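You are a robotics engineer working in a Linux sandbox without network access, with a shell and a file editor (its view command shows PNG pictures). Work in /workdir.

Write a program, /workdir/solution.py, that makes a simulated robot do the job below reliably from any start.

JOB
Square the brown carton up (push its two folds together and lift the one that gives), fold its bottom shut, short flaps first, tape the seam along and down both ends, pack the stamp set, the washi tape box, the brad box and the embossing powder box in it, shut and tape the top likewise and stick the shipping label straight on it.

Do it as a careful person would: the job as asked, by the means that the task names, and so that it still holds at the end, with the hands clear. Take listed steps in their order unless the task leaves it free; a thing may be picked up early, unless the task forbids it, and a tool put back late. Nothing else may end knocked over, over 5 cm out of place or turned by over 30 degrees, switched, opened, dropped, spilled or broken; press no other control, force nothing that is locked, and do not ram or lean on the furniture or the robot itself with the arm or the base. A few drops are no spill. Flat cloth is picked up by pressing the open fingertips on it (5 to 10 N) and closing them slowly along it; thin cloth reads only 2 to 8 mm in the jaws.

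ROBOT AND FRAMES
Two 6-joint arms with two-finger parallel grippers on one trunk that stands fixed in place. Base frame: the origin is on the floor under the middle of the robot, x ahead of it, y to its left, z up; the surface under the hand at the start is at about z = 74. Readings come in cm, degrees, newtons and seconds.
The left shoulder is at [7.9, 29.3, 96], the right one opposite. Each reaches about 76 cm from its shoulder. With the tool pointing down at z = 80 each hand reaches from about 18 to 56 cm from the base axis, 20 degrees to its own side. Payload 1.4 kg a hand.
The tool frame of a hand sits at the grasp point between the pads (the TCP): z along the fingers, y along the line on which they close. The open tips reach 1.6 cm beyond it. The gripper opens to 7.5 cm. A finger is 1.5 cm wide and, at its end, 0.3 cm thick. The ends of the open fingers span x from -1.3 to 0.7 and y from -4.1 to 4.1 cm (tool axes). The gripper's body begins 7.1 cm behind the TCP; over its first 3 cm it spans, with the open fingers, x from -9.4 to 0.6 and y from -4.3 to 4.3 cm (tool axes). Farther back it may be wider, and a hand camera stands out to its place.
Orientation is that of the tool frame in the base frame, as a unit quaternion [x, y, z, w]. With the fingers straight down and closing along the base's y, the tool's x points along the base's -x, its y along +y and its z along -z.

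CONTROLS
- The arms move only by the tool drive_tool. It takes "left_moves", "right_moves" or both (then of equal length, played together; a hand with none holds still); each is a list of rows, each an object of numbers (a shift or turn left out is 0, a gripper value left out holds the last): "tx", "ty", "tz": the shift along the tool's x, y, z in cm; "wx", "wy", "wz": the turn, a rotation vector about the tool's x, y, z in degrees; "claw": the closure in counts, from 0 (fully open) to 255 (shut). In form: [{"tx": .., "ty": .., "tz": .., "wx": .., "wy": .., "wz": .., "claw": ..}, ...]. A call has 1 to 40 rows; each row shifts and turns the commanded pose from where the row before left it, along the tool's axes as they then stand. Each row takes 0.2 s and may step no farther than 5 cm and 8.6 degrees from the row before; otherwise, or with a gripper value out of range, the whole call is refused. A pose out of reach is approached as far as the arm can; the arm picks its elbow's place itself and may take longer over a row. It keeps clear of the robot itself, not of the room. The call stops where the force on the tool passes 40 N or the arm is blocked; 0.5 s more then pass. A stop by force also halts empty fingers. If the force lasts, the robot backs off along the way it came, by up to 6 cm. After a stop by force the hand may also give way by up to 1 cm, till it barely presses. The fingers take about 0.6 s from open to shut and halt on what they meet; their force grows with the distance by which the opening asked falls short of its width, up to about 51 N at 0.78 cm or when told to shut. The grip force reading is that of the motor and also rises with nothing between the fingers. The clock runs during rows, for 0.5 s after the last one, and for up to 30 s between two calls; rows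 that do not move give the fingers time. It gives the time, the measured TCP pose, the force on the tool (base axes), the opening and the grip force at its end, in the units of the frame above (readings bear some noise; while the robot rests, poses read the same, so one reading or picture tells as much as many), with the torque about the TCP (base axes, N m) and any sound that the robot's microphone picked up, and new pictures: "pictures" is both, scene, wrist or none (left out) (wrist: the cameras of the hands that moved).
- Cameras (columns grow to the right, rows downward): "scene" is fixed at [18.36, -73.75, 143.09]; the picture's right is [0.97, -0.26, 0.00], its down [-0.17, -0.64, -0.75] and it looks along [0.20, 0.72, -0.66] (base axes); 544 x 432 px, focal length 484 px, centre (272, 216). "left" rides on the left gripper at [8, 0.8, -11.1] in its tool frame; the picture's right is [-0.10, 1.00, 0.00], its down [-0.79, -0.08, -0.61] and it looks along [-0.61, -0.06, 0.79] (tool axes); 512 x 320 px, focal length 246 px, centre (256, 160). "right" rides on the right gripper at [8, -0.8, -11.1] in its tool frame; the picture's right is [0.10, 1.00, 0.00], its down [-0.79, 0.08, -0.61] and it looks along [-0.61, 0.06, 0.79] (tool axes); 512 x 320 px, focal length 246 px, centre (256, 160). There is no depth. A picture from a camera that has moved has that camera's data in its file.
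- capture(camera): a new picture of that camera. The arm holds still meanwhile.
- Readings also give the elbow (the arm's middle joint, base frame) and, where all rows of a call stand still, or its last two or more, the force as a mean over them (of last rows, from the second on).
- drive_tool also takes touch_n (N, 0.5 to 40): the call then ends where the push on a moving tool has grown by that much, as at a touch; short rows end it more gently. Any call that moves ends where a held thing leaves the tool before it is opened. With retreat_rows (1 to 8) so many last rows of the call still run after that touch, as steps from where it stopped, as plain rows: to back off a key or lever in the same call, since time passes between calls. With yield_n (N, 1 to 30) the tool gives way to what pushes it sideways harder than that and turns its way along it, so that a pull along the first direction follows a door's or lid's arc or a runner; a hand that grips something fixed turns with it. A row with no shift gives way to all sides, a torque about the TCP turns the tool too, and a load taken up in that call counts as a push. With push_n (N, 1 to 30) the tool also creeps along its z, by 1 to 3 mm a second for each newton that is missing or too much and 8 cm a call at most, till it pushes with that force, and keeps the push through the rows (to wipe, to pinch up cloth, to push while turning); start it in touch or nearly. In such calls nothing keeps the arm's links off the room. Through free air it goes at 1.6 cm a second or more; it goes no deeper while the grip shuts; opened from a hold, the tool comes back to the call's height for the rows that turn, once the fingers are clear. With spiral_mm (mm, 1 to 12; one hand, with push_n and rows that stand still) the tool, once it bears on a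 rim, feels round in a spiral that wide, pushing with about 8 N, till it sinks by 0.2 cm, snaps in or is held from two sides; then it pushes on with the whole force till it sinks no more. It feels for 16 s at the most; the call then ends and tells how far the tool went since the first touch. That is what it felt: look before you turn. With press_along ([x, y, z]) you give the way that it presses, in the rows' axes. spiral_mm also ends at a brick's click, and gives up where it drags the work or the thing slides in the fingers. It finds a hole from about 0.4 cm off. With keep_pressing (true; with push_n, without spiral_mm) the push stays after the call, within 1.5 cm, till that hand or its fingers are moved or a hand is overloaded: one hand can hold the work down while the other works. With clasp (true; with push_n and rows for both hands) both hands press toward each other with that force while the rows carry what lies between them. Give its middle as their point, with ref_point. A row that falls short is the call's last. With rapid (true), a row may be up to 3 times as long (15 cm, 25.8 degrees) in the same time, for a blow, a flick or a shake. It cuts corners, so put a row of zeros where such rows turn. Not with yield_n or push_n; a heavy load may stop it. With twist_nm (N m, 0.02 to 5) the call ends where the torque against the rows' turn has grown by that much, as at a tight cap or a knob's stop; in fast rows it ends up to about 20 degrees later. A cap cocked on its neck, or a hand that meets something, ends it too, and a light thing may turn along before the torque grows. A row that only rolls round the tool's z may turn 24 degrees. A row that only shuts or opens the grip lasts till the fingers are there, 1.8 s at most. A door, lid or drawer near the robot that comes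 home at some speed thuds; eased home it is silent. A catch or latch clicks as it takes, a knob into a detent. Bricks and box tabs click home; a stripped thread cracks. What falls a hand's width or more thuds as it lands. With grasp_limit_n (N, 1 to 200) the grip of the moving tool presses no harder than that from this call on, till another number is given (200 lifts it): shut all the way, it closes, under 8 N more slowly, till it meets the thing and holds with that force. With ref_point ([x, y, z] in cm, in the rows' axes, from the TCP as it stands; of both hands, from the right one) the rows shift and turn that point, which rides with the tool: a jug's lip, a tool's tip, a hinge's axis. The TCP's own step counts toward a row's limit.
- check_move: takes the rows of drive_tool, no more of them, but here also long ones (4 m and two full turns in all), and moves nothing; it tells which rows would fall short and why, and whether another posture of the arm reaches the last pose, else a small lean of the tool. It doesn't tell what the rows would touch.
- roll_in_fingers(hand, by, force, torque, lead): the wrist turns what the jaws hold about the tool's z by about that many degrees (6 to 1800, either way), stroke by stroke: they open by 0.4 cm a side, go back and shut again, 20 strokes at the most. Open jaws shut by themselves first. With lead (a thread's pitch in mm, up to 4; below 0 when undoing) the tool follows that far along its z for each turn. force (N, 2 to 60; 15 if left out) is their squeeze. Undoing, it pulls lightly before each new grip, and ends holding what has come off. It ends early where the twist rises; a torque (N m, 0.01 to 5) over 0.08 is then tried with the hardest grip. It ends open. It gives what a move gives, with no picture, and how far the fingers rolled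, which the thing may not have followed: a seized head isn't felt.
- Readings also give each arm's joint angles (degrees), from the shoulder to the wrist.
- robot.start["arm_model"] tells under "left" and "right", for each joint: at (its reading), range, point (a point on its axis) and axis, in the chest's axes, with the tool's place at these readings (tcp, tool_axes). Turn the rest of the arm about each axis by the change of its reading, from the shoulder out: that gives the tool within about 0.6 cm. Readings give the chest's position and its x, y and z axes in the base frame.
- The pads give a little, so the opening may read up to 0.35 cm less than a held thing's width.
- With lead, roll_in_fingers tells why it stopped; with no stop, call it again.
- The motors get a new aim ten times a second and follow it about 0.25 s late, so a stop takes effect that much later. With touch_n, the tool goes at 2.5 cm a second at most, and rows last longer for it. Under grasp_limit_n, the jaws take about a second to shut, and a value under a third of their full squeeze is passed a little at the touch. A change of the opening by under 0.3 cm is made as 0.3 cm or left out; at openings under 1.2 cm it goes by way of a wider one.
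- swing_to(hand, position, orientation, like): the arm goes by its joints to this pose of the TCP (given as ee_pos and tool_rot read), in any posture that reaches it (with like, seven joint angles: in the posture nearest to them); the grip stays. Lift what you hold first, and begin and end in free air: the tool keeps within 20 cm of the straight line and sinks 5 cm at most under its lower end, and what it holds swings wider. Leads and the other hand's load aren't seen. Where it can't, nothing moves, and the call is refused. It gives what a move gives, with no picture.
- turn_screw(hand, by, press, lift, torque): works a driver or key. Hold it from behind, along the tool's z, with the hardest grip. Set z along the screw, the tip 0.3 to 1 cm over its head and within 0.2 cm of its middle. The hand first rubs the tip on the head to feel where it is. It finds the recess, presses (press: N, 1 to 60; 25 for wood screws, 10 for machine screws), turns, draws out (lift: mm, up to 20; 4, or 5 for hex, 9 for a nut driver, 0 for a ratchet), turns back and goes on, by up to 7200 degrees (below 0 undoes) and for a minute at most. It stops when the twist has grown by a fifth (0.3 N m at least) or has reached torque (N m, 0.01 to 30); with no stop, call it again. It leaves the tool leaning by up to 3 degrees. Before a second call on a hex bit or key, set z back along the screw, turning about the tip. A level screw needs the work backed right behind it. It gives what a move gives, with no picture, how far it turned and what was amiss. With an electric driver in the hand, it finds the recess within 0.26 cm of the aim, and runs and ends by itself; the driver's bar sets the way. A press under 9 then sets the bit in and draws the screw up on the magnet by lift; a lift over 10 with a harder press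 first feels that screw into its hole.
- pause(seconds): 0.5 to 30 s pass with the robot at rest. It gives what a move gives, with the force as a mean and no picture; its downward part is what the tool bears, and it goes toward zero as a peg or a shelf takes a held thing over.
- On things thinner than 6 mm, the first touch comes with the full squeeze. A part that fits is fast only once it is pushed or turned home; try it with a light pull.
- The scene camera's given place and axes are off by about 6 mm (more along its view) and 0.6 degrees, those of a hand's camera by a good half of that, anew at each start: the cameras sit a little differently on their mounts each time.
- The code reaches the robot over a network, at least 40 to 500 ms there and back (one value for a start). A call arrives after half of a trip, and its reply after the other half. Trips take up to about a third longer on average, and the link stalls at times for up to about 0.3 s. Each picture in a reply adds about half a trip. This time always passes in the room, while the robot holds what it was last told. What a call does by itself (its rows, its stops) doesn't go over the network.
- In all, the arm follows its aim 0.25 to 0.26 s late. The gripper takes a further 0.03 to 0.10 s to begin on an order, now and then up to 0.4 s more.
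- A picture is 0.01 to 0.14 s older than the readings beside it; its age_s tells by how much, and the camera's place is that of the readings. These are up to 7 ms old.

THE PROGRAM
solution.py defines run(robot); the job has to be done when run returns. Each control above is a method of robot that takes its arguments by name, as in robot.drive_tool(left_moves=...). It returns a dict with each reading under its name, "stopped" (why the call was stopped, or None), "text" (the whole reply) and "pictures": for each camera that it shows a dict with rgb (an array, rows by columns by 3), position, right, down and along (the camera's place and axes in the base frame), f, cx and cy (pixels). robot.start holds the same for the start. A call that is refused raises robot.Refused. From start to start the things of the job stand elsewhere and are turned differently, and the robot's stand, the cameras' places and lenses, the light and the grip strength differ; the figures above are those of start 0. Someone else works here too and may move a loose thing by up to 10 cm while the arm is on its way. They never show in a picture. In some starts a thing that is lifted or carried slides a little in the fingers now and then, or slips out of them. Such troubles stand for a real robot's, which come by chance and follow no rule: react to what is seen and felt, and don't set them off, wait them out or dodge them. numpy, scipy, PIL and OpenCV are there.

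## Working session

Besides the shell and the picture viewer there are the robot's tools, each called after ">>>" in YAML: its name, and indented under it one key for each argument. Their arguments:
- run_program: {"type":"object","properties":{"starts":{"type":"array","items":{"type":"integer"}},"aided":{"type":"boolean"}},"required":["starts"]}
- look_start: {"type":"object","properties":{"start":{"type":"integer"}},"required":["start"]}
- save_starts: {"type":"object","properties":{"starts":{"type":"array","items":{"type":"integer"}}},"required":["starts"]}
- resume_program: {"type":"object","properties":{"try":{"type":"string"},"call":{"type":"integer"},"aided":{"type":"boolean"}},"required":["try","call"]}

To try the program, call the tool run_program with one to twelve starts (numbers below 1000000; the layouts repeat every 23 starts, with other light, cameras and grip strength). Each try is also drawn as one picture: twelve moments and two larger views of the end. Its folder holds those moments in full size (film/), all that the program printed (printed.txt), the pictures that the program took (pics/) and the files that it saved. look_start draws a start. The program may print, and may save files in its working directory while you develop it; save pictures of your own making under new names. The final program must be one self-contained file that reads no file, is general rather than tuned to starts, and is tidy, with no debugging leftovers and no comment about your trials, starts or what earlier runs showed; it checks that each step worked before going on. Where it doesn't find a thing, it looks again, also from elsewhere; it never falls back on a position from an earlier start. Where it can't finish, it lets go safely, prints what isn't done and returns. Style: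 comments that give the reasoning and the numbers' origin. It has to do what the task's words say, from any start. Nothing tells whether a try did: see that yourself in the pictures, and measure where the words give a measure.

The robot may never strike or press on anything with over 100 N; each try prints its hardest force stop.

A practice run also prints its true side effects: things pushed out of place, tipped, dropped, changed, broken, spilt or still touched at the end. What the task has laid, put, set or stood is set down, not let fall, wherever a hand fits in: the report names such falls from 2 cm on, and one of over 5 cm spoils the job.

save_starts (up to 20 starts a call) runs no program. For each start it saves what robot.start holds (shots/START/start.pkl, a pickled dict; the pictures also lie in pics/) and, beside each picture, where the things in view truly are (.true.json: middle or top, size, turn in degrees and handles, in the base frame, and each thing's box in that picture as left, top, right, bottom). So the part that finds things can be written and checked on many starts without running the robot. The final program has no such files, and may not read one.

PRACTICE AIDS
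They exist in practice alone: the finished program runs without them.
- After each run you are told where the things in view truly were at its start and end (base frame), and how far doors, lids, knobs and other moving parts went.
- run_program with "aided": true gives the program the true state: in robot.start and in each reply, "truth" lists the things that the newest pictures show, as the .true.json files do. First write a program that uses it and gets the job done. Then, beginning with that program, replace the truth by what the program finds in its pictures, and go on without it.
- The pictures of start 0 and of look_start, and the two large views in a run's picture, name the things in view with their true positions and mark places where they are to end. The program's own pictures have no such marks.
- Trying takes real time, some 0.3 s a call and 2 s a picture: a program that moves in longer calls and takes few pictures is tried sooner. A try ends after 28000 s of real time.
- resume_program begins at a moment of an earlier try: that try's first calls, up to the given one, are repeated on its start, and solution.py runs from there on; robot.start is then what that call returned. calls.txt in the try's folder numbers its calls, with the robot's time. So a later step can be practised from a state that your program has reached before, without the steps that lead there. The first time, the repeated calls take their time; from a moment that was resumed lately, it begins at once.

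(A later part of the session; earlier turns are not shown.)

```bash
cd /workdir && cat src/e_bench.py
```

```text
# --------------------------------------------------------------- the workplace

CAMERA, CAMERA_RAY = V(8, 0, -11.1), unit(V(-0.37, 0, 0.976))  # the ray passes clear of the shut fingers
SPOTS = np.array([(x, y, TABLE + 2) for x in range(22, 72, 4) for y in range(-58, 30, 4)], float)  # the hands' reach
# How far each part of the calibration may be off, from the robot's description.
ARM_SPREAD = V(1, 1.5, 1.5, 4, 2, 2, 1, 1.5, 0.5, 2, 0.5, 0.7, 0.2, 0.2, 0.2, 0.2, 0.2, 0.1)
SCENE_SPREAD = V(0.5, 0.5, 0.5, 0.8, 0.8, 0.8)


def in_view(aim, points):
    """Which points a hand's camera would show, well inside the picture and beside the shut fingers."""
    p, R = aim.pose()
    d = ((points - p) @ R - CAMERA) @ frame(V(-0.61, 0, 0.79), Y)
    u, v = 246 * d[:, :2].T / np.maximum(d[:, 2], 1)
    return (np.abs(u) < 230) & (-140 < v) & (v < 90) & (np.abs(u) > 48 + 0.8 * v) & (d[:, 2] < 62)


def showing(views, points, count):
    """So many of the views, those that have the most of the points in them."""
    return sorted(views, key=lambda view: -view.sees(view.project(points)).sum())[:count]


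class SceneCamera:
    side = "scene"

    def __init__(self):
        self.error = np.zeros(6)


class Bench(Body):
    """The robot together with what it knows of the table and the things on it."""

    def __init__(self, robot):
        super().__init__(robot)
        self.scene, self.things, self.carton = SceneCamera(), make_things(), None
        self.gun, self.label = self.things["tape gun"], self.things["label"]
        self.table = Box((75, 0, TABLE - 5), np.eye(3), (120, 200, 10))
        self.near_edge, self.fixtures = None, []
        self.watched = []  # pictures of the carton taken since it was last touched
        self.doubts = []  # the other shapes in which a step that went wrong may have left it
        self.missed = {}  # by name, the place at which a last look has not shown a thing
        self.put_back = None  # how to get rid of what a hand holds
        self.rng = np.random.default_rng(1)
        self.parking = {arm: self.parking_place(arm, robot.start["pictures"]["scene"]["position"]) for arm in self.arms}

    def obstacles(self, *but):
        solids = [thing for thing in (*self.things.values(), self.carton) if thing and thing.p is not None]
        return [self.table] + self.fixtures + [box for thing in solids if thing not in but for box in thing.boxes()]

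    def go(self, aims, claws=None, but=(), pace=1.0):
        """Through free air; an idle other arm that is in the way is parked."""
        idle = [arm for arm in self.arms if arm not in aims and not arm.aim.push.any() and not len(arm.cargo)]
        with contextlib.suppress(NoWay):
            if all(separation(arm.balls(arm.joints(aim)[0]), other.balls()) > 3 for arm, aim in aims.items() for other in idle):
                return self.travel(aims, self.obstacles(*but), claws, pace)
        for arm in idle or aims:
            self.travel({arm: self.parking[arm]}, self.obstacles(*but), pace=pace)
        self.travel(aims, self.obstacles(*but), claws, pace)

    def park(self, *arms, claws=None):
        self.go({arm: self.parking[arm] for arm in arms}, claws)

    def parking_place(self, arm, eye):
        """A place beside the table's middle where the arm hides little from the scene camera."""
        rays = np.linspace(eye, SPOTS[SPOTS[:, 1] > -45], 40)

        def hides(aim):
            balls = arm.balls(arm.joints(aim)[0])[-34:]
            return (cdist(rays.reshape(-1, 3), balls[:, :3]) < balls[:, 3] + 1.5).reshape(40, -1).any(0).sum()

        turns = [Rz(arm.sign * angle) for angle in range(15, 130, 15)]
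        return min((Aim(shoulder(arm.sign) + R @ V(23, 0, -2), R @ DOWN) for R in turns), key=hides)

    def look(self, *cameras):
        return [View(self.robot.capture(camera=c.side)["pictures"][c.side], c, self.arms) for c in cameras]

    def viewpoints(self, arm, target, near, far, lean, count, toward=-Z):
        """Reachable free aims from which the hand's camera sees the target, with their joint angles."""
        boxes, found, carton = self.obstacles(), [], self.carton
        aimed_at = [carton] if carton and Box(carton.p, carton.R, (WIDTH, LENGTH, HEIGHT)).distance(target) < 2.5 else []
        blinds = [box for box in self.obstacles(*aimed_at) if box.distance(target) > 2]
        to_ray, other = frame(CAMERA_RAY, X).T, self.other(arm).balls(cargo=NOTHING)
        for _ in range(60 * count):
            ray = unit(toward + lean * np.cross(toward, self.rng.normal(size=3)))
            eye = target - self.rng.uniform(near, far) * ray
            aim = Aim(eye, frame(ray, self.rng.normal(size=3)) @ to_ray, CAMERA)
            if arm.margin(aim) > 8:
                q, line = arm.joints(aim)[0], np.c_[np.linspace(target, eye, 30), np.zeros(30)]
                if self.room({arm: q}, boxes) > 4.5 and min(clearance(line, blinds) - 1, separation(line, other) - 3) > 0:
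                    found.append((aim, q))
                    if len(found) == count:
                        break
        return found

    def peer(self, arm, points, near=30, far=48, toward=-Z, lean=0.4):
        """A picture of as many of the points as can be, from a viewpoint that is quick to reach."""
        choice = self.viewpoints(arm, points.mean(0), near, far, lean, 30, toward)
        if not choice:
            return []
        self.go({arm: max(choice, key=lambda c: 400 * in_view(c[0], points).mean() - norm(c[1] - arm.q))[0]})
        return self.look(arm)

    def scan(self):
        """Pictures that go over the whole table, piece by piece."""
        left = SPOTS
        for _ in range(8):
            choice = [(in_view(aim, left), arm, aim) for spot in self.rng.permutation(left)[:6] for arm in self.arms
                      if arm.sign * spot[1] > -18 for aim, _ in self.viewpoints(arm, spot, 36, 56, 0.4, 4)]
            if not choice or len(left) < 8:
                return
            seen, arm, aim = max(choice, key=lambda c: c[0].sum())
            self.go({arm: aim})
            yield self.look(arm)
            self.park(arm)
            left = left[~seen]

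    # ------------------------------------------------------------ calibration

    def adjust(self, views, within):
        """Fit both arms, the cameras and the things' places to all the pictures at once."""
        things = list(self.things.values())
        owners = [*self.arms, self.scene]
        sights = [(k, *sight) for k, thing in enumerate(things) for sight in sights_of(thing, views, within)]
        spread = np.r_[ARM_SPREAD, ARM_SPREAD, SCENE_SPREAD]

        def misfits(x):
            errors = dict(zip(owners, np.split(x[:42], [18, 36])))
            eyes = {view: view.pose(errors[view.owner]) for view in views}
            poses = [thing.on_table(y) for thing, y in zip(things, x[42:].reshape(-1, 3))]
            off = [s.misfit(poses[k][0] + points @ poses[k][1].T, eyes[s.view]) for k, s, points in sights]
            return np.concatenate(off + [2 * x[:42] / spread])  # the spokes of a patch err together

        x = np.concatenate([owner.error for owner in owners] + [thing.place() for thing in things])
        x = least_squares(misfits, x, ftol=1e-4, max_nfev=25).x
        for owner, error in zip(owners, np.split(x[:42], [18, 36])):
            owner.error = error
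        for thing, y in zip(things, x[42:].reshape(-1, 3)):
            thing.p, thing.R = thing.on_table(y)
        for view in views:
            view.update()
        for arm in self.arms:
            arm.aim = Aim(*arm.pose(), at=O)
        return {owner: sum(agreement([(s, points)], things[k].p, things[k].R) for k, s, points in sights
                           if s.view.owner is owner) for owner in owners}

    def discover(self, views):
        """A first place for each thing not yet found, from whichever single picture shows it best."""
        for thing in self.things.values():
            if thing.p is None:
                tries = [locate(thing, [view], self.plausible(thing)) for view in views]
                share, x = max(tries, key=lambda t: t[0])
                if share > 0.6 * len(thing.parts):
                    thing.p, thing.R = thing.on_table(x)

    def plausible(self, thing):
        """The test of a spot: within the arms' reach, and not on the gun, whose tape is orange too."""
        def test(spot):
            gun = thing is not self.gun and self.gun.p is not None and self.gun.boxes()
            side = 72 if thing.p is None else 95  # once found, a thing may roll off when it slips
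            return 14 < spot[0] < 95 and abs(spot[1]) < side and not (gun and clearance(V(*spot, 0)[None], gun) < 2)
        return test

    def survey(self):
        """Find everything, and learn where the hands truly are: their readings are some cm off."""
        # Until the things are found, the table's far part and a layer on all of it count as taken.
        self.fixtures = [Box((80, 0, 85), np.eye(3), (40, 200, 36)), Box((75, 0, 79), np.eye(3), (120, 200, 6))]
        views = [View(self.robot.start["pictures"][c.side], c, self.arms) for c in (self.scene, *self.arms)]
        self.park(*self.arms, claws=dict.fromkeys(self.arms, 0))
        views += self.look(self.scene)
        for more in itertools.chain([[]], self.scan()):
            views += more
            self.discover(views)
            if all(thing.p is not None for thing in self.things.values()):
                break
        self.park(*self.arms)
        missing = [thing.name for thing in self.things.values() if thing.p is None]
        if missing:
            raise Trouble("cannot see the " + " or the ".join(missing))
        self.adjust(views, 9)
        marks = np.array([thing.p for thing in self.things.values()])
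        for arm in self.arms:
            points = [c for c in self.viewpoints(arm, marks[:4].mean(0), 28, 55, 0.55, 200) if in_view(c[0], marks).sum() > 2]
            if arm is self.right:
                points += self.viewpoints(arm, self.gun.p, 30, 45, 0.4, 6)
            chosen = [(None, arm.q)]
            while len(chosen) < 13:  # postures as unlike as can be, the wrist's roll counting less
                chosen.append(max(points, key=lambda a: min(norm((a[1] - q) * V(1, 1, 1, 1, 1.3, 0.5)) for _, q in chosen)))
            chosen.pop(0)
            while chosen:
                aim, _ = chosen.pop(int(np.argmin([norm(q - arm.q) for _, q in chosen])))
                self.go({arm: aim})
                views += self.look(arm)
            self.park(arm)
        self.adjust(views, 8)
        if min(self.adjust(views, 2.5)[arm] for arm in self.arms) < 15:
            raise Trouble("the hand cameras do not agree on where the things are")
        self.find_near_edge(views)
        self.find_flat_carton(views)
        self.find_leaflet(views)

    def find_flat_carton(self, views):
        """It lies with its bottom flaps toward the robot, somewhere between the arms."""
        flat = Carton(O, Ry(-90), 2).placed((42, -18), 0)
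        flat = match_carton(flat, showing(views, flat.balls()[:, :3], 5), 22, 45)[0]
        self.carton, _, share = match_carton(flat, showing(views, flat.balls()[:, :3], 5), 2, 6)
        if share < 0.25:
            self.carton = flat
            self.watch_carton(*self.arms)

    def find_near_edge(self, views):
        """The table's edge is the strongest line across, short of all that stands on it."""
        nearest = min(box.corners()[:, 0].min() for thing in self.things.values() for box in thing.boxes())
        xs = np.arange(nearest - 12, nearest, 0.2)
        lines = np.array([cut_up(V(x, -40, TABLE), 52 * Y) for x in xs])
        scores = sum(view.along(view.ridges(4), lines)[0].sum(1) for view in showing(views, lines[:, :, 0], 8))
        self.near_edge = xs[np.argmax(scores)] if scores.max() > 30 else nearest - 1

    def find_leaflet(self, views):
        """An A3 sheet leans on a stand behind the carton; if it is not made out, the far part stays taken."""
        foot, across, up = V(62, -18, TABLE), 42 * Y, V(14.6, 0, 26.5)
        a = foot - across / 2
        pieces = np.array(cut_up(a, across) + cut_up(a + up, across) + cut_up(a, up) + cut_up(a + across, up))
        views = showing(views, pieces[:, 0], 6)
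        shift, angle, score, count = match_edges(views, [pieces] * len(views), foot, 20, 6)
        self.note("leaflet", foot + shift, angle, score / max(count, 40))
        self.fixtures = self.fixtures[:1]
        if score > 0.25 * max(count, 40):
            self.fixtures = [Box(foot + shift + Rz(angle) @ (share * up + 10 * X), Rz(angle), (21, 43, 3.4))
                             for share in np.linspace(0.06, 0.95, 8)]

    # ------------------------------------------------------------- looking again

    def update(self, thing, views, radii=(4, 16, 200)):
        """Take the thing's place from the pictures, if they show it."""
        test = self.plausible(thing)
        for radius in radii:
            share, x = locate(thing, views, lambda spot: test(spot) and norm((spot - thing.p)[:2]) < radius + 4)
            if share > 0.55 * len(thing.parts):
                thing.p, thing.R = thing.on_table(x)
                return True
        return False

    def follow_things(self, views):
        """Whatever is no longer where it was may have been moved by some cm."""
        for thing in self.things.values():
            if thing.p is not None and thing is not self.label and not sights_of(thing, views, 1.5):
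                if self.update(thing, views, [12]):
                    self.note("followed", thing, thing.place())

    def watch(self, thing, arm):
        """Look at a thing from near by, from more sides if its faces are in shadow, and then all over the table."""
        def near():
            for hand, lean in ((arm, 0.4), (arm, 0.15), (self.other(arm), 0.3), (arm, 0.5)):
                self.park(self.other(hand))
                yield self.peer(hand, thing.p[None], 24, 38 if hand is arm else 52, lean=lean)
            self.park(arm)

        views = []
        for more in itertools.chain(near(), self.scan()):
            views = views[-1:] + more
            if self.update(thing, views + self.look(self.scene)):
                return
        raise Trouble("cannot find the " + thing.name)

    def verify(self, name, place, seen):
        """A last look can be blinded by glare or shade, so it is overruled once the thing is found there anew."""
        before, self.missed[name] = self.missed.get(name), None if seen else place
        if not seen and (before is None or norm(before - place) > 1.5):
            raise Trouble("the %s is not where it was" % name)
        return seen

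    def confirm(self, thing, arm):
        """A last look with the hand that is about to take it, which also cancels that hand's own error."""
        sights = sights_of(thing, self.look(arm), 2)
        x = fit_pose(sights, thing.on_table, thing.place(), V(1, 1, 4))
        self.note("confirm", thing, x - thing.place(), agreement(sights, *thing.on_table(x)))
        if self.verify(thing.name, thing.p, agreement(sights, *thing.on_table(x)) > 0.25):
            thing.p, thing.R = thing.on_table(x)

    def watch_carton(self, *arms, views=()):
        """Look at the carton with the scene camera and these hands, till its place and its flaps are sure."""
        for attempt in range(4):
            if attempt or not views:
                views = sum((self.peer(arm, self.carton.corners(), 30 + 4 * attempt, 48) for arm in arms), [])
            views = views + self.look(self.scene)
            near = match_carton(self.carton, views, 2, 8)
            wide = max((match_carton(shape, views, 13 + 3 * attempt, 40) for shape in (self.carton, *self.doubts)),
                       key=lambda fit: fit[1])
            carton, _, share = match_shear(wide if wide[1] > 1.15 * near[1] else near, views)
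            self.note("watch", carton, share, carton.flaps[0])
            if share > 0.24 - 0.02 * attempt:
                self.carton, self.doubts, self.watched = carton, [], views
                self.follow_things(views)
                return views
        raise Trouble("cannot make out the carton")

    def know_carton(self):
        """The pictures of the carton as it stands now."""
        return self.watched or self.watch_carton(*self.arms)

    def check_carton(self):
        """A last look from the hands' places before they touch it: someone may have moved it."""
        views = self.look(self.scene, *self.arms)
        near, wide = (match_carton(self.carton, views, *span) for span in ((0.9, 3), (11, 24)))
        self.note("check", near[0], near[2], wide[1] / near[1])
        self.verify("carton", self.carton.p, wide[2] < 0.2 or wide[1] < 1.35 * near[1])

    def note(self, *a):
        pass

    # ------------------------------------------------------------------ planning

    def rate(self, arm, aims, boxes, touched=(), width=0):
        """Above 0 if the aims are in reach and clear of the boxes, up to 4 if amply so.

        Only the fingertips may come near the `touched` boxes.
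        """
        margin, gap = min(arm.margin(aim) for aim in aims), 2.0
        if margin < 2:
            return margin - 12
        for aim in aims:
            q = arm.joints(aim)[0]
            balls, guarded = arm.balls(q, width), arm.balls(arm.command(q, aim), width, False)
            gap = min(gap, clearance(balls, boxes) - 0.3, clearance(balls[TIP_BALLS:], touched) * 2,
                      clearance(np.vstack([balls, guarded]), STAND) - 0.6)
            if gap < -1:
                break
        return max(gap, -9) + np.clip(12 * gap, 0, min(margin - 2, 12)) / 6

    def apart(self, aims, widths=None):
        """The gap between the arms at these aims, and at the commands for them, which the robot's guard goes by."""
        places = {arm: arm.joints(aim)[0] for arm, aim in aims.items()}
        commands = {arm: arm.command(places[arm], aim) for arm, aim in aims.items()}
        widths = widths or dict.fromkeys(aims, 0)
        return min(self.room(places, [], widths),
                   separation(*(arm.balls(q, widths[arm], False, NOTHING) for arm, q in commands.items())))

    def seize(self, arm, thing, aim, opening, width, squeeze=FULL_GRIP):
        """Grip a thing that is so wide; aim(place) is where the hand goes for it."""
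        self.go({arm: backed(aim(thing.place()), 10)}, {arm: opening})
        self.confirm(thing, arm)
        for aside in (0, 0.9, -0.9):  # if a finger comes to stand on the thing, a little to either side
            goal = aim(thing.place())
            goal = goal.moved(aside * goal.R[:, 1])
            self.move({arm: backed(goal, 3)})
            self.settle(arm)
            self.move({arm: backed(goal, 0.6)}, step=1)
            self.note("reach", aside, (goal.p - arm.point()) @ goal.R)
            if (goal.p - arm.point()) @ goal.R[:, 2] < 1.4:
                break
        self.move({arm: goal})
        self.settle(arm)
        self.grip({arm: 0}, grasp_limit_n=squeeze)
        self.note("seize", thing, arm.width, arm.point() - arm.aim.p)
        if not width - 0.7 < arm.width < width + 0.5:
            self.let_go(arm, opening)
            raise Trouble("missed the " + thing.name)

    def let_go(self, arm, opening):
        arm.load, arm.cargo, self.put_back = None, NOTHING, None
        self.grip({arm: opening})
        self.move({arm: backed(arm.aim, 6)})

    def cramped(self, arm):
        return min(clearance(arm.balls(), self.obstacles()), self.room({arm: arm.q}, [])) < 2.5

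    def back_off(self, arm):
        """Draw the hand out into free air, by the way that has the most room."""
        def rate(aim):
            rating = self.rate(arm, [aim], self.obstacles(), (), arm.width)
            return min(rating, self.room({arm: arm.joints(aim)[0]}, [])) if rating > -9 else rating

        for _ in range(3):
            if not self.cramped(arm):
                return
            p, R = arm.pose()
            ways = [back * R[:, 2] + up * Z for back, up in ((-5, 3), (-5, 0), (0, 5), (-2, 2), (-2, 0))]
            ways += [up * Z + 4 * side for up in (2, 0) for side in (arm.sign * Y, X, -X)]
            with contextlib.suppress(Stopped):
                self.move({arm: max((Aim(p + way, R, O) for way in ways), key=rate)}, step=1.2)

    def recover(self):
        """After a step went wrong: hands clear and empty, and nothing about the carton taken for granted."""
        self.watched = []
        with contextlib.suppress(Stopped):  # both at once: a push that is left alone would shear or shift the carton
            self.move({arm: Aim(*arm.pose(), O) for arm in self.arms})
        for arm in self.arms:
            self.back_off(arm)
            if arm.adrift:
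                self.realign(arm)
        if self.put_back:
            self.put_back()
        self.park(*self.arms)


def backed(aim, by):
    """The aim drawn back along the fingers."""
    return aim.moved(-by * aim.R[:, 2])


@contextlib.contextmanager
def as_if_holding(arm, load, cargo):
    before, (arm.load, arm.cargo) = (arm.load, arm.cargo), (load, cargo)
    yield
    arm.load, arm.cargo = before


def best(options, rate, enough=3.6):
    """The first option that rates well enough, else the best one; with its rating."""
    found = (None, -math.inf)
    for option in options:
        rating = rate(option)
        if rating > found[1]:
            found = (option, rating)
        if rating >= enough:
            break
    return found
```

```bash
cd /workdir && sed -n 1,388p src/f_carton.py
```

```text
# ------------------------------------------------------------------ the carton

END = LENGTH / 2 + CARD  # from the carton's middle to the outside of a short wall
LEFT_TILT, RIGHT_TILT = 30, 25  # so far outward the fingers lean at the folds
KEPT = 0.55  # the share of a bend that a crease keeps
WRIST_TURN = 55  # of a quarter turn the hands make so much; the table does the rest as the carton lands on an edge
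OFF_MIDDLE = 3.2  # 1.2 cm short of a flap's crease


def blend(a, b, share):
    """The carton part of the way from one place on the table to another."""
    return a.placed(a.p + share * (b.p - a.p), heading(a.R) + share * wrap(heading(b.R) - heading(a.R)))


class CartonWork(Bench):
    squarings = 0

    def both(self, aim, *keys):
        return {arm: [aim(arm, *key) for key in keys] for arm in self.arms}

    def begin(self, aim, hover, near, outcomes=(), claws=None):
        """Bring both hands up to the carton and see that it has stayed put; it may be left in any of the outcomes."""
        self.go({arm: aim(arm, *hover) for arm in self.arms}, claws or dict.fromkeys(self.arms, 0))
        self.check_carton()
        self.watched, self.doubts = [], list(outcomes)
        self.move(self.both(aim, near))
        self.settle(*self.arms)

    def places(self, carton, yaws, near):
        """The carton at each free place on the table, those near the given spot and of the first yaws first."""
        def cost(place):
            return math.hypot(1.3 * (place[0] - near[0]), place[1] - near[1]) + 1.5 * yaws.index(place[2])

        boxes = self.obstacles(self.carton)[1:] + STAND
        shapes = {yaw: carton.placed(O, yaw).balls() for yaw in yaws}
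        for x, y, yaw in sorted(itertools.product(np.arange(28, 56, 2.0), np.arange(-36, 4, 2.0), yaws), key=cost):
            balls = shapes[yaw] + (x, y, 0, 0)
            if x > self.near_edge + 8 + abs(yaw) / 15 and clearance(balls, boxes) > 1.2:
                yield carton.placed((x, y), yaw)

    # ------------------------------------------------------------------ squaring

    def fold_aim(self, arm, carton, way, shear, force=0.0, rise=0.0, lean=0.0, down=0.0, gap=0.0):
        """A fingertip's edge on a fold, with the front wall risen about its right crease.

        The walls only part if the push is level with the creases. So the fingers lean outward, and the
        right ones are opened till the inner tip is 0.84 cm up when the outer one stands on the table.
        """
        offset, pitch, width = way
        G = Rz(heading(carton.R))
        e, d = G[:, 0], -G[:, 1]
        foot = V(*carton.p[:2], TABLE + CARD) + (LENGTH - WIDTH * cos(carton.shear)) / 2 * d
        left = foot + LENGTH * (sin(rise) * Z - cos(rise) * d)
        right = foot + WIDTH * (sin(shear - rise) * Z + cos(shear - rise) * d)
        tilt = LEFT_TILT if arm is self.left else -RIGHT_TILT
        R = frame(np.tan(np.radians(tilt)) * d + np.tan(np.radians(pitch)) * e - Z, -e)
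        at = V(0.4 if pitch else -0.3, -arm.sign * (width / 2 + 0.3), 1.6)
        push = arm.sign * force * unit(right - left)
        if arm is self.left:
            return Aim(left + offset * e - gap * d, turn(-lean * e) @ R, at, push * (1, 1, not down) - down * Z)
        return Aim(right + offset * e + gap * d, R, at, push - down * Z * (shear < 5))

    def plan_squaring(self, carton):
        """Where along the folds both hands have room, and how far each must pitch. Pushes out of line would spin it."""
        shear, boxes = carton.shear, self.obstacles(self.carton)[1:]
        states = [(shear, 0, 0, -LEFT_TILT * (shear < 20), 0, 0.7), (90,), (125, 0, 24, 12), (156, 0, 43, 12)]
        states += [(2, 4, 0, -LEFT_TILT, 2.5, -2), (2, 22, 0, 0, 7)] if shear < 20 else [(shear, 2)]

        def rate(arm, way):
            aims = [self.fold_aim(arm, carton, way, *state) for state in states]
            return self.rate(arm, aims + [aims[0].moved(7 * Z)], boxes, (), way[2])

        def plan(offset):
            found = {arm: best([(offset, pitch, (arm is self.right) * (1.4 + pitch**2 / 3000)) for pitch in (0, 10, 20, 30)],
                               functools.partial(rate, arm), 2.6) for arm in self.arms}
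            return {arm: way for arm, (way, _) in found.items()}, min(rating for _, rating in found.values())

        return best(map(plan, (0, 1.5, -1.5, 3, -3)), lambda plan: plan[1], 2.6)[0]

    def drag_aim(self, arm, flat, way, force=0.0):
        along, pitch = way
        p = V(*flat.p[:2], TABLE + 1.1) + Rz(heading(flat.R)) @ V(along, 11 * arm.sign, 0)
        out = Rz(math.degrees(math.atan2(*(p - shoulder(arm.sign))[1::-1])))
        return Aim(p, out @ Ry(-pitch) @ DOWN, TIP, -force * Z)

    def drag(self, goal):
        """Pull the flat carton along under two fingertips, which grip it better than the table does."""
        flat, ways, tops = self.carton, {}, dict.fromkeys(self.arms, 0)
        for arm in self.arms:
            ways[arm], rating = best(itertools.product((0, -3, -8), (10, 25, 40, 55)), lambda way: self.rate(
                arm, [self.drag_aim(arm, place, way).moved(up * Z) for place in (flat, goal) for up in (0.5, 7)],
                self.obstacles(self.carton)[1:]), 3)

        def aim(arm, share, up, force=0):
            aim = self.drag_aim(arm, blend(flat, goal, share), ways[arm], force)
            return aim.moved((tops[arm] + up) * Z, aim.push)

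        self.begin(aim, (0, 7), (0, 1))
        tops = self.land({arm: aim(arm, 0, 0) for arm in self.arms})
        self.move(self.both(aim, (0, 0, 3.5), (0.5, 0, 3.5), (1, 0, 3.5)), step=0.8)
        for _ in range(3):  # the soft arms trail by some cm under the pull
            self.move({arm: arm.aim.moved((aim(arm, 1, 0).p - arm.point()) * (X + Y), arm.aim.push) for arm in self.arms}, step=0.8)
            self.note("drag", *[aim(arm, 1, 0).p - arm.point() for arm in self.arms])
        self.move(self.both(aim, (1, 0, 3.5), (1, 0)), step=0.8)
        self.carton = goal
        self.move(self.both(aim, (1, 7)))

    def square_up(self, least=76):
        """Open the carton, from a place where both hands have room, till it stands square by itself."""
        for attempt in range(7):
            self.know_carton()
            if self.carton.shear > least:
                return
            if self.carton.shear < 20 and self.plan_squaring(self.carton)[1] < (1 if attempt < 2 else -0.5):
                spots = self.places(self.carton, (0, -10, 10, -20), V(38, -18))
                goal, rating = best(itertools.islice(spots, 60), lambda flat: self.plan_squaring(flat)[1], 2.2)
                if rating > self.plan_squaring(self.carton)[1] + 0.5:
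                    self.drag(goal)
                    continue
            self.square()
        raise Trouble("the carton does not stay square")

    def square(self):
        """Push the folds together, lift the right one, and bend the walls past square as they spring back."""
        carton, found = self.carton, dict.fromkeys(self.arms, O)
        ways, rating = self.plan_squaring(carton)
        if rating < -0.5:
            raise NoRoom("no room at the carton's folds")
        # 2 mm off the crease's height halves the opening moment, so further tries feel a little above and below.
        force, wider = ((20, 0), (24, -0.3), (24, 0.3))[self.squarings % 3]
        ways[self.right] += V(0, 0, wider)
        self.squarings += carton.shear < 20

        def aim(arm, *state, up=0):
            aim = self.fold_aim(arm, carton, ways[arm], *state)
            return aim.moved(found[arm] + up * Z, aim.push)

        def start(arm, up, down=0):
            return aim(arm, carton.shear, 0, 0, upright, down, 0.7, up=up)

        def missed(arm, axis):
            return (arm.point() - aim(arm, 2).p) @ axis * axis

        left, right, along, upright = *self.arms, Rz(heading(carton.R))[:, 1], -LEFT_TILT * (carton.shear < 20)
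        self.begin(start, (7,), (1,), map(carton.sheared, (2, 25, 50, 70, 87)), {arm: ways[arm][2] for arm in self.arms})
        self.land({arm: start(arm, 0) for arm in self.arms}, 4)
        self.move({arm: arm.aim.moved(O, start(arm, 0, 4).push) for arm in self.arms})
        if carton.shear < 20:
            # Leaning fingers wedge when they slide on the table. So the right ones stand still as a stop, and the
            # left ones bring the carton up to them upright.
            found = {left: missed(left, Z), right: missed(right, Z) + missed(right, along)}
            self.move({left: aim(left, 2, 4, 0, upright, 2.5, found[right] @ along - 1), right: aim(right, 2, 0, 0, 0, 7)}, step=0.4)
            self.note("touch", *[arm.point() - aim(arm, 2).p for arm in self.arms], *found.values())
            found[left] = found[left] + missed(left, along)
            self.move({left: aim(left, 2, 4, 0, 0, 3, up=0.3)}, swing=3)
            found = {arm: found[arm] + missed(arm, Z) + missed(arm, along) for arm in self.arms}
            self.note("touch", *found.values(), norm(left.point() - right.point()))
            for shear, pushes in ((2, (7, 2)), (2, (13, 10)), (2, (force, force)), (12, (force, force))):
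                self.move({arm: aim(arm, shear, push, 0, 0, 7) for arm, push in zip(self.arms, pushes)}, step=0.4)
                self.note("lift", *[arm.point() - arm.aim.p for arm in self.arms])
                if left.point()[2] > left.aim.p[2] + 0.4 or norm(left.point() - right.point()) < 32.3:
                    raise Trouble("a fingertip is not on its fold")
        # The toggle needs less and less force as it opens.
        rising = [(shear, force, 0, 0, 3) for shear, force in ((20, 14), (30, 9), (45, 6), (60, 4), (72, 2))]
        self.move(self.both(aim, *[s for s in rising if s[0] > carton.shear], (88, 2, 2, 12)), step=1.2)
        self.note("up", *[arm.point() - arm.aim.p for arm in self.arms])
        # The creases keep about 0.6 of their greatest bend, and more the longer it lasts.
        self.move(self.both(aim, *[(s, 1.5, 2 + 0.6 * (s - 88), 12) for s in np.linspace(100, 156, 5)]), step=1.2)
        self.note("over", *[arm.point() - arm.aim.p for arm in self.arms])
        self.pause(8)
        self.move(self.both(aim, *[(s, 1, 2 + 0.6 * (s - 100), 12) for s in np.linspace(144, 100, 4)],
                            (92, 0, 0, 12), (84, 0, 0, 12, 0, 1.2)), step=1.2)
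        self.carton = carton.sheared(87)
        self.move({arm: arm.aim.moved(carton.R @ V(5, 3 * arm.sign, 0)) for arm in self.arms})

    # ------------------------------------------------------------------ carrying

    @staticmethod
    def clamp_aim(arm, carton, way, p, yaw, tumble, gap=0.0, force=0.0, down=0.0):
        """The flat back of the shut fingers on a short wall; their edges, and their ends from 45 degrees on, would slip.

        Two pushes that are not in line shear an open tube, so they are set off to open it rather than close it.
        """
        lean, pitch = way
        G = Rz(yaw)
        axes = G @ Ry(tumble) @ Rz(-heading(carton.R)) @ carton.R
        R = turn(min(carton.shear - 87, 0) * axes[:, 2]) @ G @ Ry(min(tumble, WRIST_TURN) - pitch) @ Rx(-arm.sign * lean) @ DOWN
        return Aim(p + arm.sign * axes @ V(-0.4 * carton.is_tube(), END + gap, 0), R, V(0, -0.3 * arm.sign, 1.6),
                   -arm.sign * force * G[:, 1] - down * Z)

    @staticmethod
    def carry_path(start, goal, tumble):
        """The point between the fingertips, the yaw and the tumble on the way.

        To tumble, it is held off its middle toward the end that goes up, so that its weight turns it the right way.
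        """
        a, b = heading(start.R), heading(goal.R)
        if not tumble:
            return [(start.p + share * (goal.p - start.p) + up * Z, a + share * (b - a), 0)
                    for share, up in ((0, 0), (0, 1), (0.33, 1), (0.67, 1), (1, 1), (1, 0.4), (1, 0))]
        first, last = start.p - OFF_MIDDLE * Rz(a)[:, 0], goal.p + OFF_MIDDLE * Z
        corners = (goal.corners() - last) @ Rz(b)
        edge = corners[np.argmin(corners @ Ry(WRIST_TURN - 90)[2])] * (1, 0, 1)
        landing = [(last + Rz(b) @ (edge - Ry(angle - 90) @ edge), b, angle) for angle in (WRIST_TURN, 68, 80, 90)]
        high = TABLE + norm(edge) + 0.8
        # It leaves the table slowly, when the hands have all but turned; else it would swing past upright.
        return [(first, a, 0)] + [
            (V(*(first + share * (landing[0][0] - first))[:2], high - low), a + share * (b - a), turned * WRIST_TURN)
            for share, low, turned in ((0.05, 2.6, 0.35), (0.1, 0.9, 0.9), (0.3, 0, 1), (1, 0, 1))] + landing

    def plan_carry(self, start, goal, tumble):
        path, boxes, ways, ratings = self.carry_path(start, goal, tumble), self.obstacles(self.carton), {}, []
        shape = start.balls()
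        shape[:, :3] = (shape[:, :3] - path[0][0]) @ Rz(path[0][1])
        swept = np.vstack([np.c_[p + shape[:, :3] @ (Rz(yaw) @ Ry(min(over + swing, tumble))).T, shape[:, 3]]
                           for p, yaw, over in path[1:-1] for swing in {0, tumble / 3}])
        ratings.append(4 * clearance(swept, boxes[1:] + STAND))
        pitches = (45, 35, 55, 25, 65) if tumble else (15, 0, 30, 45, -15, 60)
        for arm in self.arms:
            def rate(way):
                aims = [self.clamp_aim(arm, start, way, *key) for key in (path[-1] + (0, 7), path[0] + (2,), path[4], path[-1] + (2,))]
                rating = self.rate(arm, aims + [backed(aims[1], 5), backed(aims[3], 5)], boxes)
                if way[0] < 30:  # so upright a hand may bear on the carton with more than its fingertips
                    return min(rating, 2, self.rate(arm, [self.clamp_aim(arm, start, way, *path[0])], (), start.boxes()))
                return rating

            if min(ratings) < -0.5:
                break
            ways[arm], rating = best(itertools.product((38, 30, 24), pitches), rate, 2.6)
            ratings.append(rating)
        return ways, min(ratings)

    def carry(self, goal, tumble=0):
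        """Clamp the carton between the hands and set it down as the goal, tumbled about its length."""
        start = self.carton
        ways, rating = self.plan_carry(start, goal, tumble)
        if rating < -0.5:
            raise NoRoom("no room to take the carton between the hands")
        path, grip = self.carry_path(start, goal, tumble), 4.5 if start.is_tube() else 7

        def aim(arm, key, gap, force=0, down=0, back=0):
            aim = self.clamp_aim(arm, start, ways[arm], *key, gap, force, down)
            return backed(aim, back) if back else aim

        self.begin(aim, (path[0], 2, 0, 0, 5), (path[0], 2), (start, goal))
        self.move(self.both(aim, (path[0], 0), (path[0], 0, grip)), step=0.6)
        span = norm(self.left.point() - self.right.point())
        self.note("clamp", span, list(ways.values()), *[arm.point() - arm.aim.p for arm in self.arms])
        if abs(span - 2 * END) > 2.5:
            raise Trouble("the hands did not meet the carton's ends")
        self.move(self.both(aim, *[(key, 0, grip) for key in path[1:5]]), step=1.2, swing=4)
        self.note("carried")
        self.move(self.both(aim, *[(key, 0, grip, 1) for key in path[5:]]), step=0.8)
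        self.note("carried")
        self.move(self.both(aim, (path[-1], 0), (path[-1], 2.5)), step=0.6)
        self.carton = goal
        self.move(self.both(aim, (path[-1], 2.5, 0, 0, 5)))

    def nudge(self, goal):
        """Push the carton toward the goal with one fingertip on a wall; False if no hand gets at a wall that would do."""
        carton, boxes, yaw = self.carton, self.obstacles(self.carton), heading(self.carton.R)
        gap, upright = min(0.5, clearance(carton.balls(), boxes[1:]) - 0.2), abs(carton.R[2, 2]) > 0.9
        walls = [(90, END, WIDTH), (-90, END, WIDTH), (0, WIDTH / 2 + CARD, LENGTH), (180, WIDTH / 2 + CARD, LENGTH)] \
            if upright else [(90, END, HEIGHT), (-90, END, HEIGHT)]
        pushes = [(Rz(yaw + angle), V(-half, share * length, -1), far)
                  for angle, half, length in walls for share in (0, 0.33, -0.33) for far in (6, 3.5)]

        def outcome(push):
            """It slides and turns as if its whole weight stood 9 cm from its middle."""
            G, (_, lever, _), far = push
            shift = far / (1 + (lever / 9)**2)
            return carton.placed(carton.p + shift * G[:, 0], yaw - math.degrees(shift * lever / 9**2))

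        def cost(place):
            return norm((place.p - goal.p)[:2]) + abs(wrap(heading(place.R) - heading(goal.R))) / 5

        def aims(push, way):
            (G, point, far), (lean, swing, roll) = push, way
            touch = Aim(carton.p + G @ point, G @ Rz(swing) @ Ry(-lean) @ Rz(roll) @ DOWN)
            return [backed(touch.moved(-2.5 * G[:, 0]), 5)] + [touch.moved(by * G[:, 0]) for by in (-2.5, 0, far)]

        def rate(option):
            arm, push, way = option
            path = aims(push, way)
            return min(self.rate(arm, path[:3], boxes, carton.boxes()), self.rate(arm, path[3:], boxes))

        def helps(place):
            return cost(place) < cost(carton) - 1 and place.p[0] > self.near_edge + 7 and clearance(place.balls(), boxes[1:]) > gap

        pushes = sorted((push for push in pushes if helps(outcome(push))), key=lambda push: cost(outcome(push)))
        ways = list(itertools.product((35, 55, 15, 70), (0, 40, -40, 75, -75), (90, -90, 0)))
        option, rating = best(((arm, push, way) for push in pushes for way in ways for arm in self.arms), rate, 1.5)
        self.note("nudge", option and (option[0].side, heading(option[1][0]), option[1][1:], option[2], outcome(option[1])), rating)
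        if rating < 0:
            return False
        arm, push, way = option
        hover, near, _, end = aims(push, way)
        self.park(self.other(arm))
        self.go({arm: hover}, {arm: 0})
        self.check_carton()
        self.watched, self.carton = [], outcome(push)
        self.move({arm: near})
        self.move({arm: [end, near, hover]}, step=0.7)
        return True

    def bring(self, rate, yaws, near, enough=1):
        """Have the carton at a place that rates well for what comes next."""
        for _ in range(5):
            self.know_carton()
            here = rate(self.carton)
            if here > enough:
                return

            def worth(goal):
                rating = rate(goal)
                return min(rating, 2 * self.plan_carry(self.carton, goal, 0)[1] + 1) if rating > max(here, 0) else rating

            goals = list(itertools.islice(self.places(self.carton, yaws, near), 250))
            goal, rating = best(goals if self.plan_carry(self.carton, self.carton, 0)[1] > -0.5 else [], worth, 2)
            self.note("bring", here, goal, rating)
            if rating >= max(here + 0.5, 0):
                self.carry(goal)
            elif here > -0.3 or not goals or not self.nudge(goals[0]):
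                break
        self.know_carton()
        if rate(self.carton) < -0.3:
            raise NoRoom("no place for the carton where the hands have room")

    def plan_tumble(self, carton, tries):
        goals = self.places(carton.moved(O, carton.R @ Ry(90)), (round(heading(carton.R)), -5), carton.p)
        return best(itertools.islice(goals, tries), lambda goal: self.plan_carry(carton, goal, 90)[1], 2)

    def upend(self):
        """Quarter turns about its length, the upper side away from the robot, till the end in hand is up."""
        for _ in range(6):
            self.know_carton()
            if self.carton.R[2, 2] > 0.9:
                return
            if self.carton.is_tube():
                self.square_up(70)  # lying, it sags under its own weight
            self.bring(lambda carton: self.plan_tumble(carton, 2)[1], (-5, -15, 5), V(40, -14))
            self.carry(self.plan_tumble(self.carton, 12)[0] or self.carton, 90)
        raise Trouble("the carton does not stand on its end")

    # --------------------------------------------------------------------- flaps

    @staticmethod
    def flap_aim(arm, carton, way, angle, lever, force=0.0, gap=0.0):
        """A fingertip on the outer face of a flap that stands at this angle, so far from its crease.

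        The left hand has the left short flap or the far long one, the right hand the opposite one.
        """
        short, offset, R = way
        out = arm.sign * (Y if short else X)
        crease = out * (LENGTH if short else WIDTH) / 2 + offset * (X if short else Y) + (HEIGHT / 2 - 0.4 * short) * Z
        normal, reach = cos(angle) * out + sin(angle) * Z, cos(angle) * Z - sin(angle) * out
        return Aim(carton.p + carton.R @ (crease + lever * reach + (0.5 + gap) * normal), carton.R @ R @ DOWN,
                   TIP if short else V(0.4, 0, 1.6), -force * carton.R @ (normal + 0.14 * cos(angle) * reach))

    def plan_pair(self, carton, options, keys, walls=()):
        ways, ratings = {}, []
        boxes = self.obstacles(self.carton) + [carton.boxes()[k] for k in walls]
        for arm in self.arms:
            ways[arm], rating = best(options[arm], lambda way: self.rate(
                arm, [self.flap_aim(arm, carton, way, *key) for key in keys], boxes), 2.6)
            ratings.append(rating)
        gap = self.apart({arm: self.flap_aim(arm, carton, ways[arm], 90, 4.8) for arm in self.arms})
        return ways, min(*ratings, 2 * (gap - 1))

    def plan_shorts(self, carton, spread=0):
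        """The backs of the fingers push, since their edges slip; 2.8 cm off the middle the hand fits between the long flaps."""
        options = {arm: [(True, -2.8, Ry(-pitch) @ Rx(-arm.sign * lean)) for lean in leans for pitch in (10, 22, 34)]
                   for arm, leans in zip(self.arms, ((40, 50, 60), (30, 20, 12)))}
        return self.plan_pair(carton, options, ((-spread, 6.2, 0, 5), (-spread, 6, 3), (45, 5.3, 4), (95, 4.8, 4)), (4, 6))

    def plan_longs(self, carton):
        """The hands lean apart, but push at the same place along the seam, or the carton would spin."""
        turns = {self.left: [(out, along, roll) for along in (40, 52, 62) for out, roll in ((15, 90), (8, 50), (0, 0))],
                 self.right: [(15, along, roll) for roll in (90, 75, 60) for along in (40, 32, 50)]}

        def plan(y):
            options = {arm: [(False, y, Rx(-arm.sign * along) @ Ry(arm.sign * out) @ Rz(-arm.sign * roll))
                             for out, along, roll in turns[arm]] for arm in self.arms}
            return self.plan_pair(carton, options, ((0, 6.2, 0, 5), (0, 6, 5), (45, 5.3, 6), (90, 4.8, 7)))

        return best(map(plan, (0, 3, 5.5)), lambda plan: plan[1], 2.2)[0]
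```

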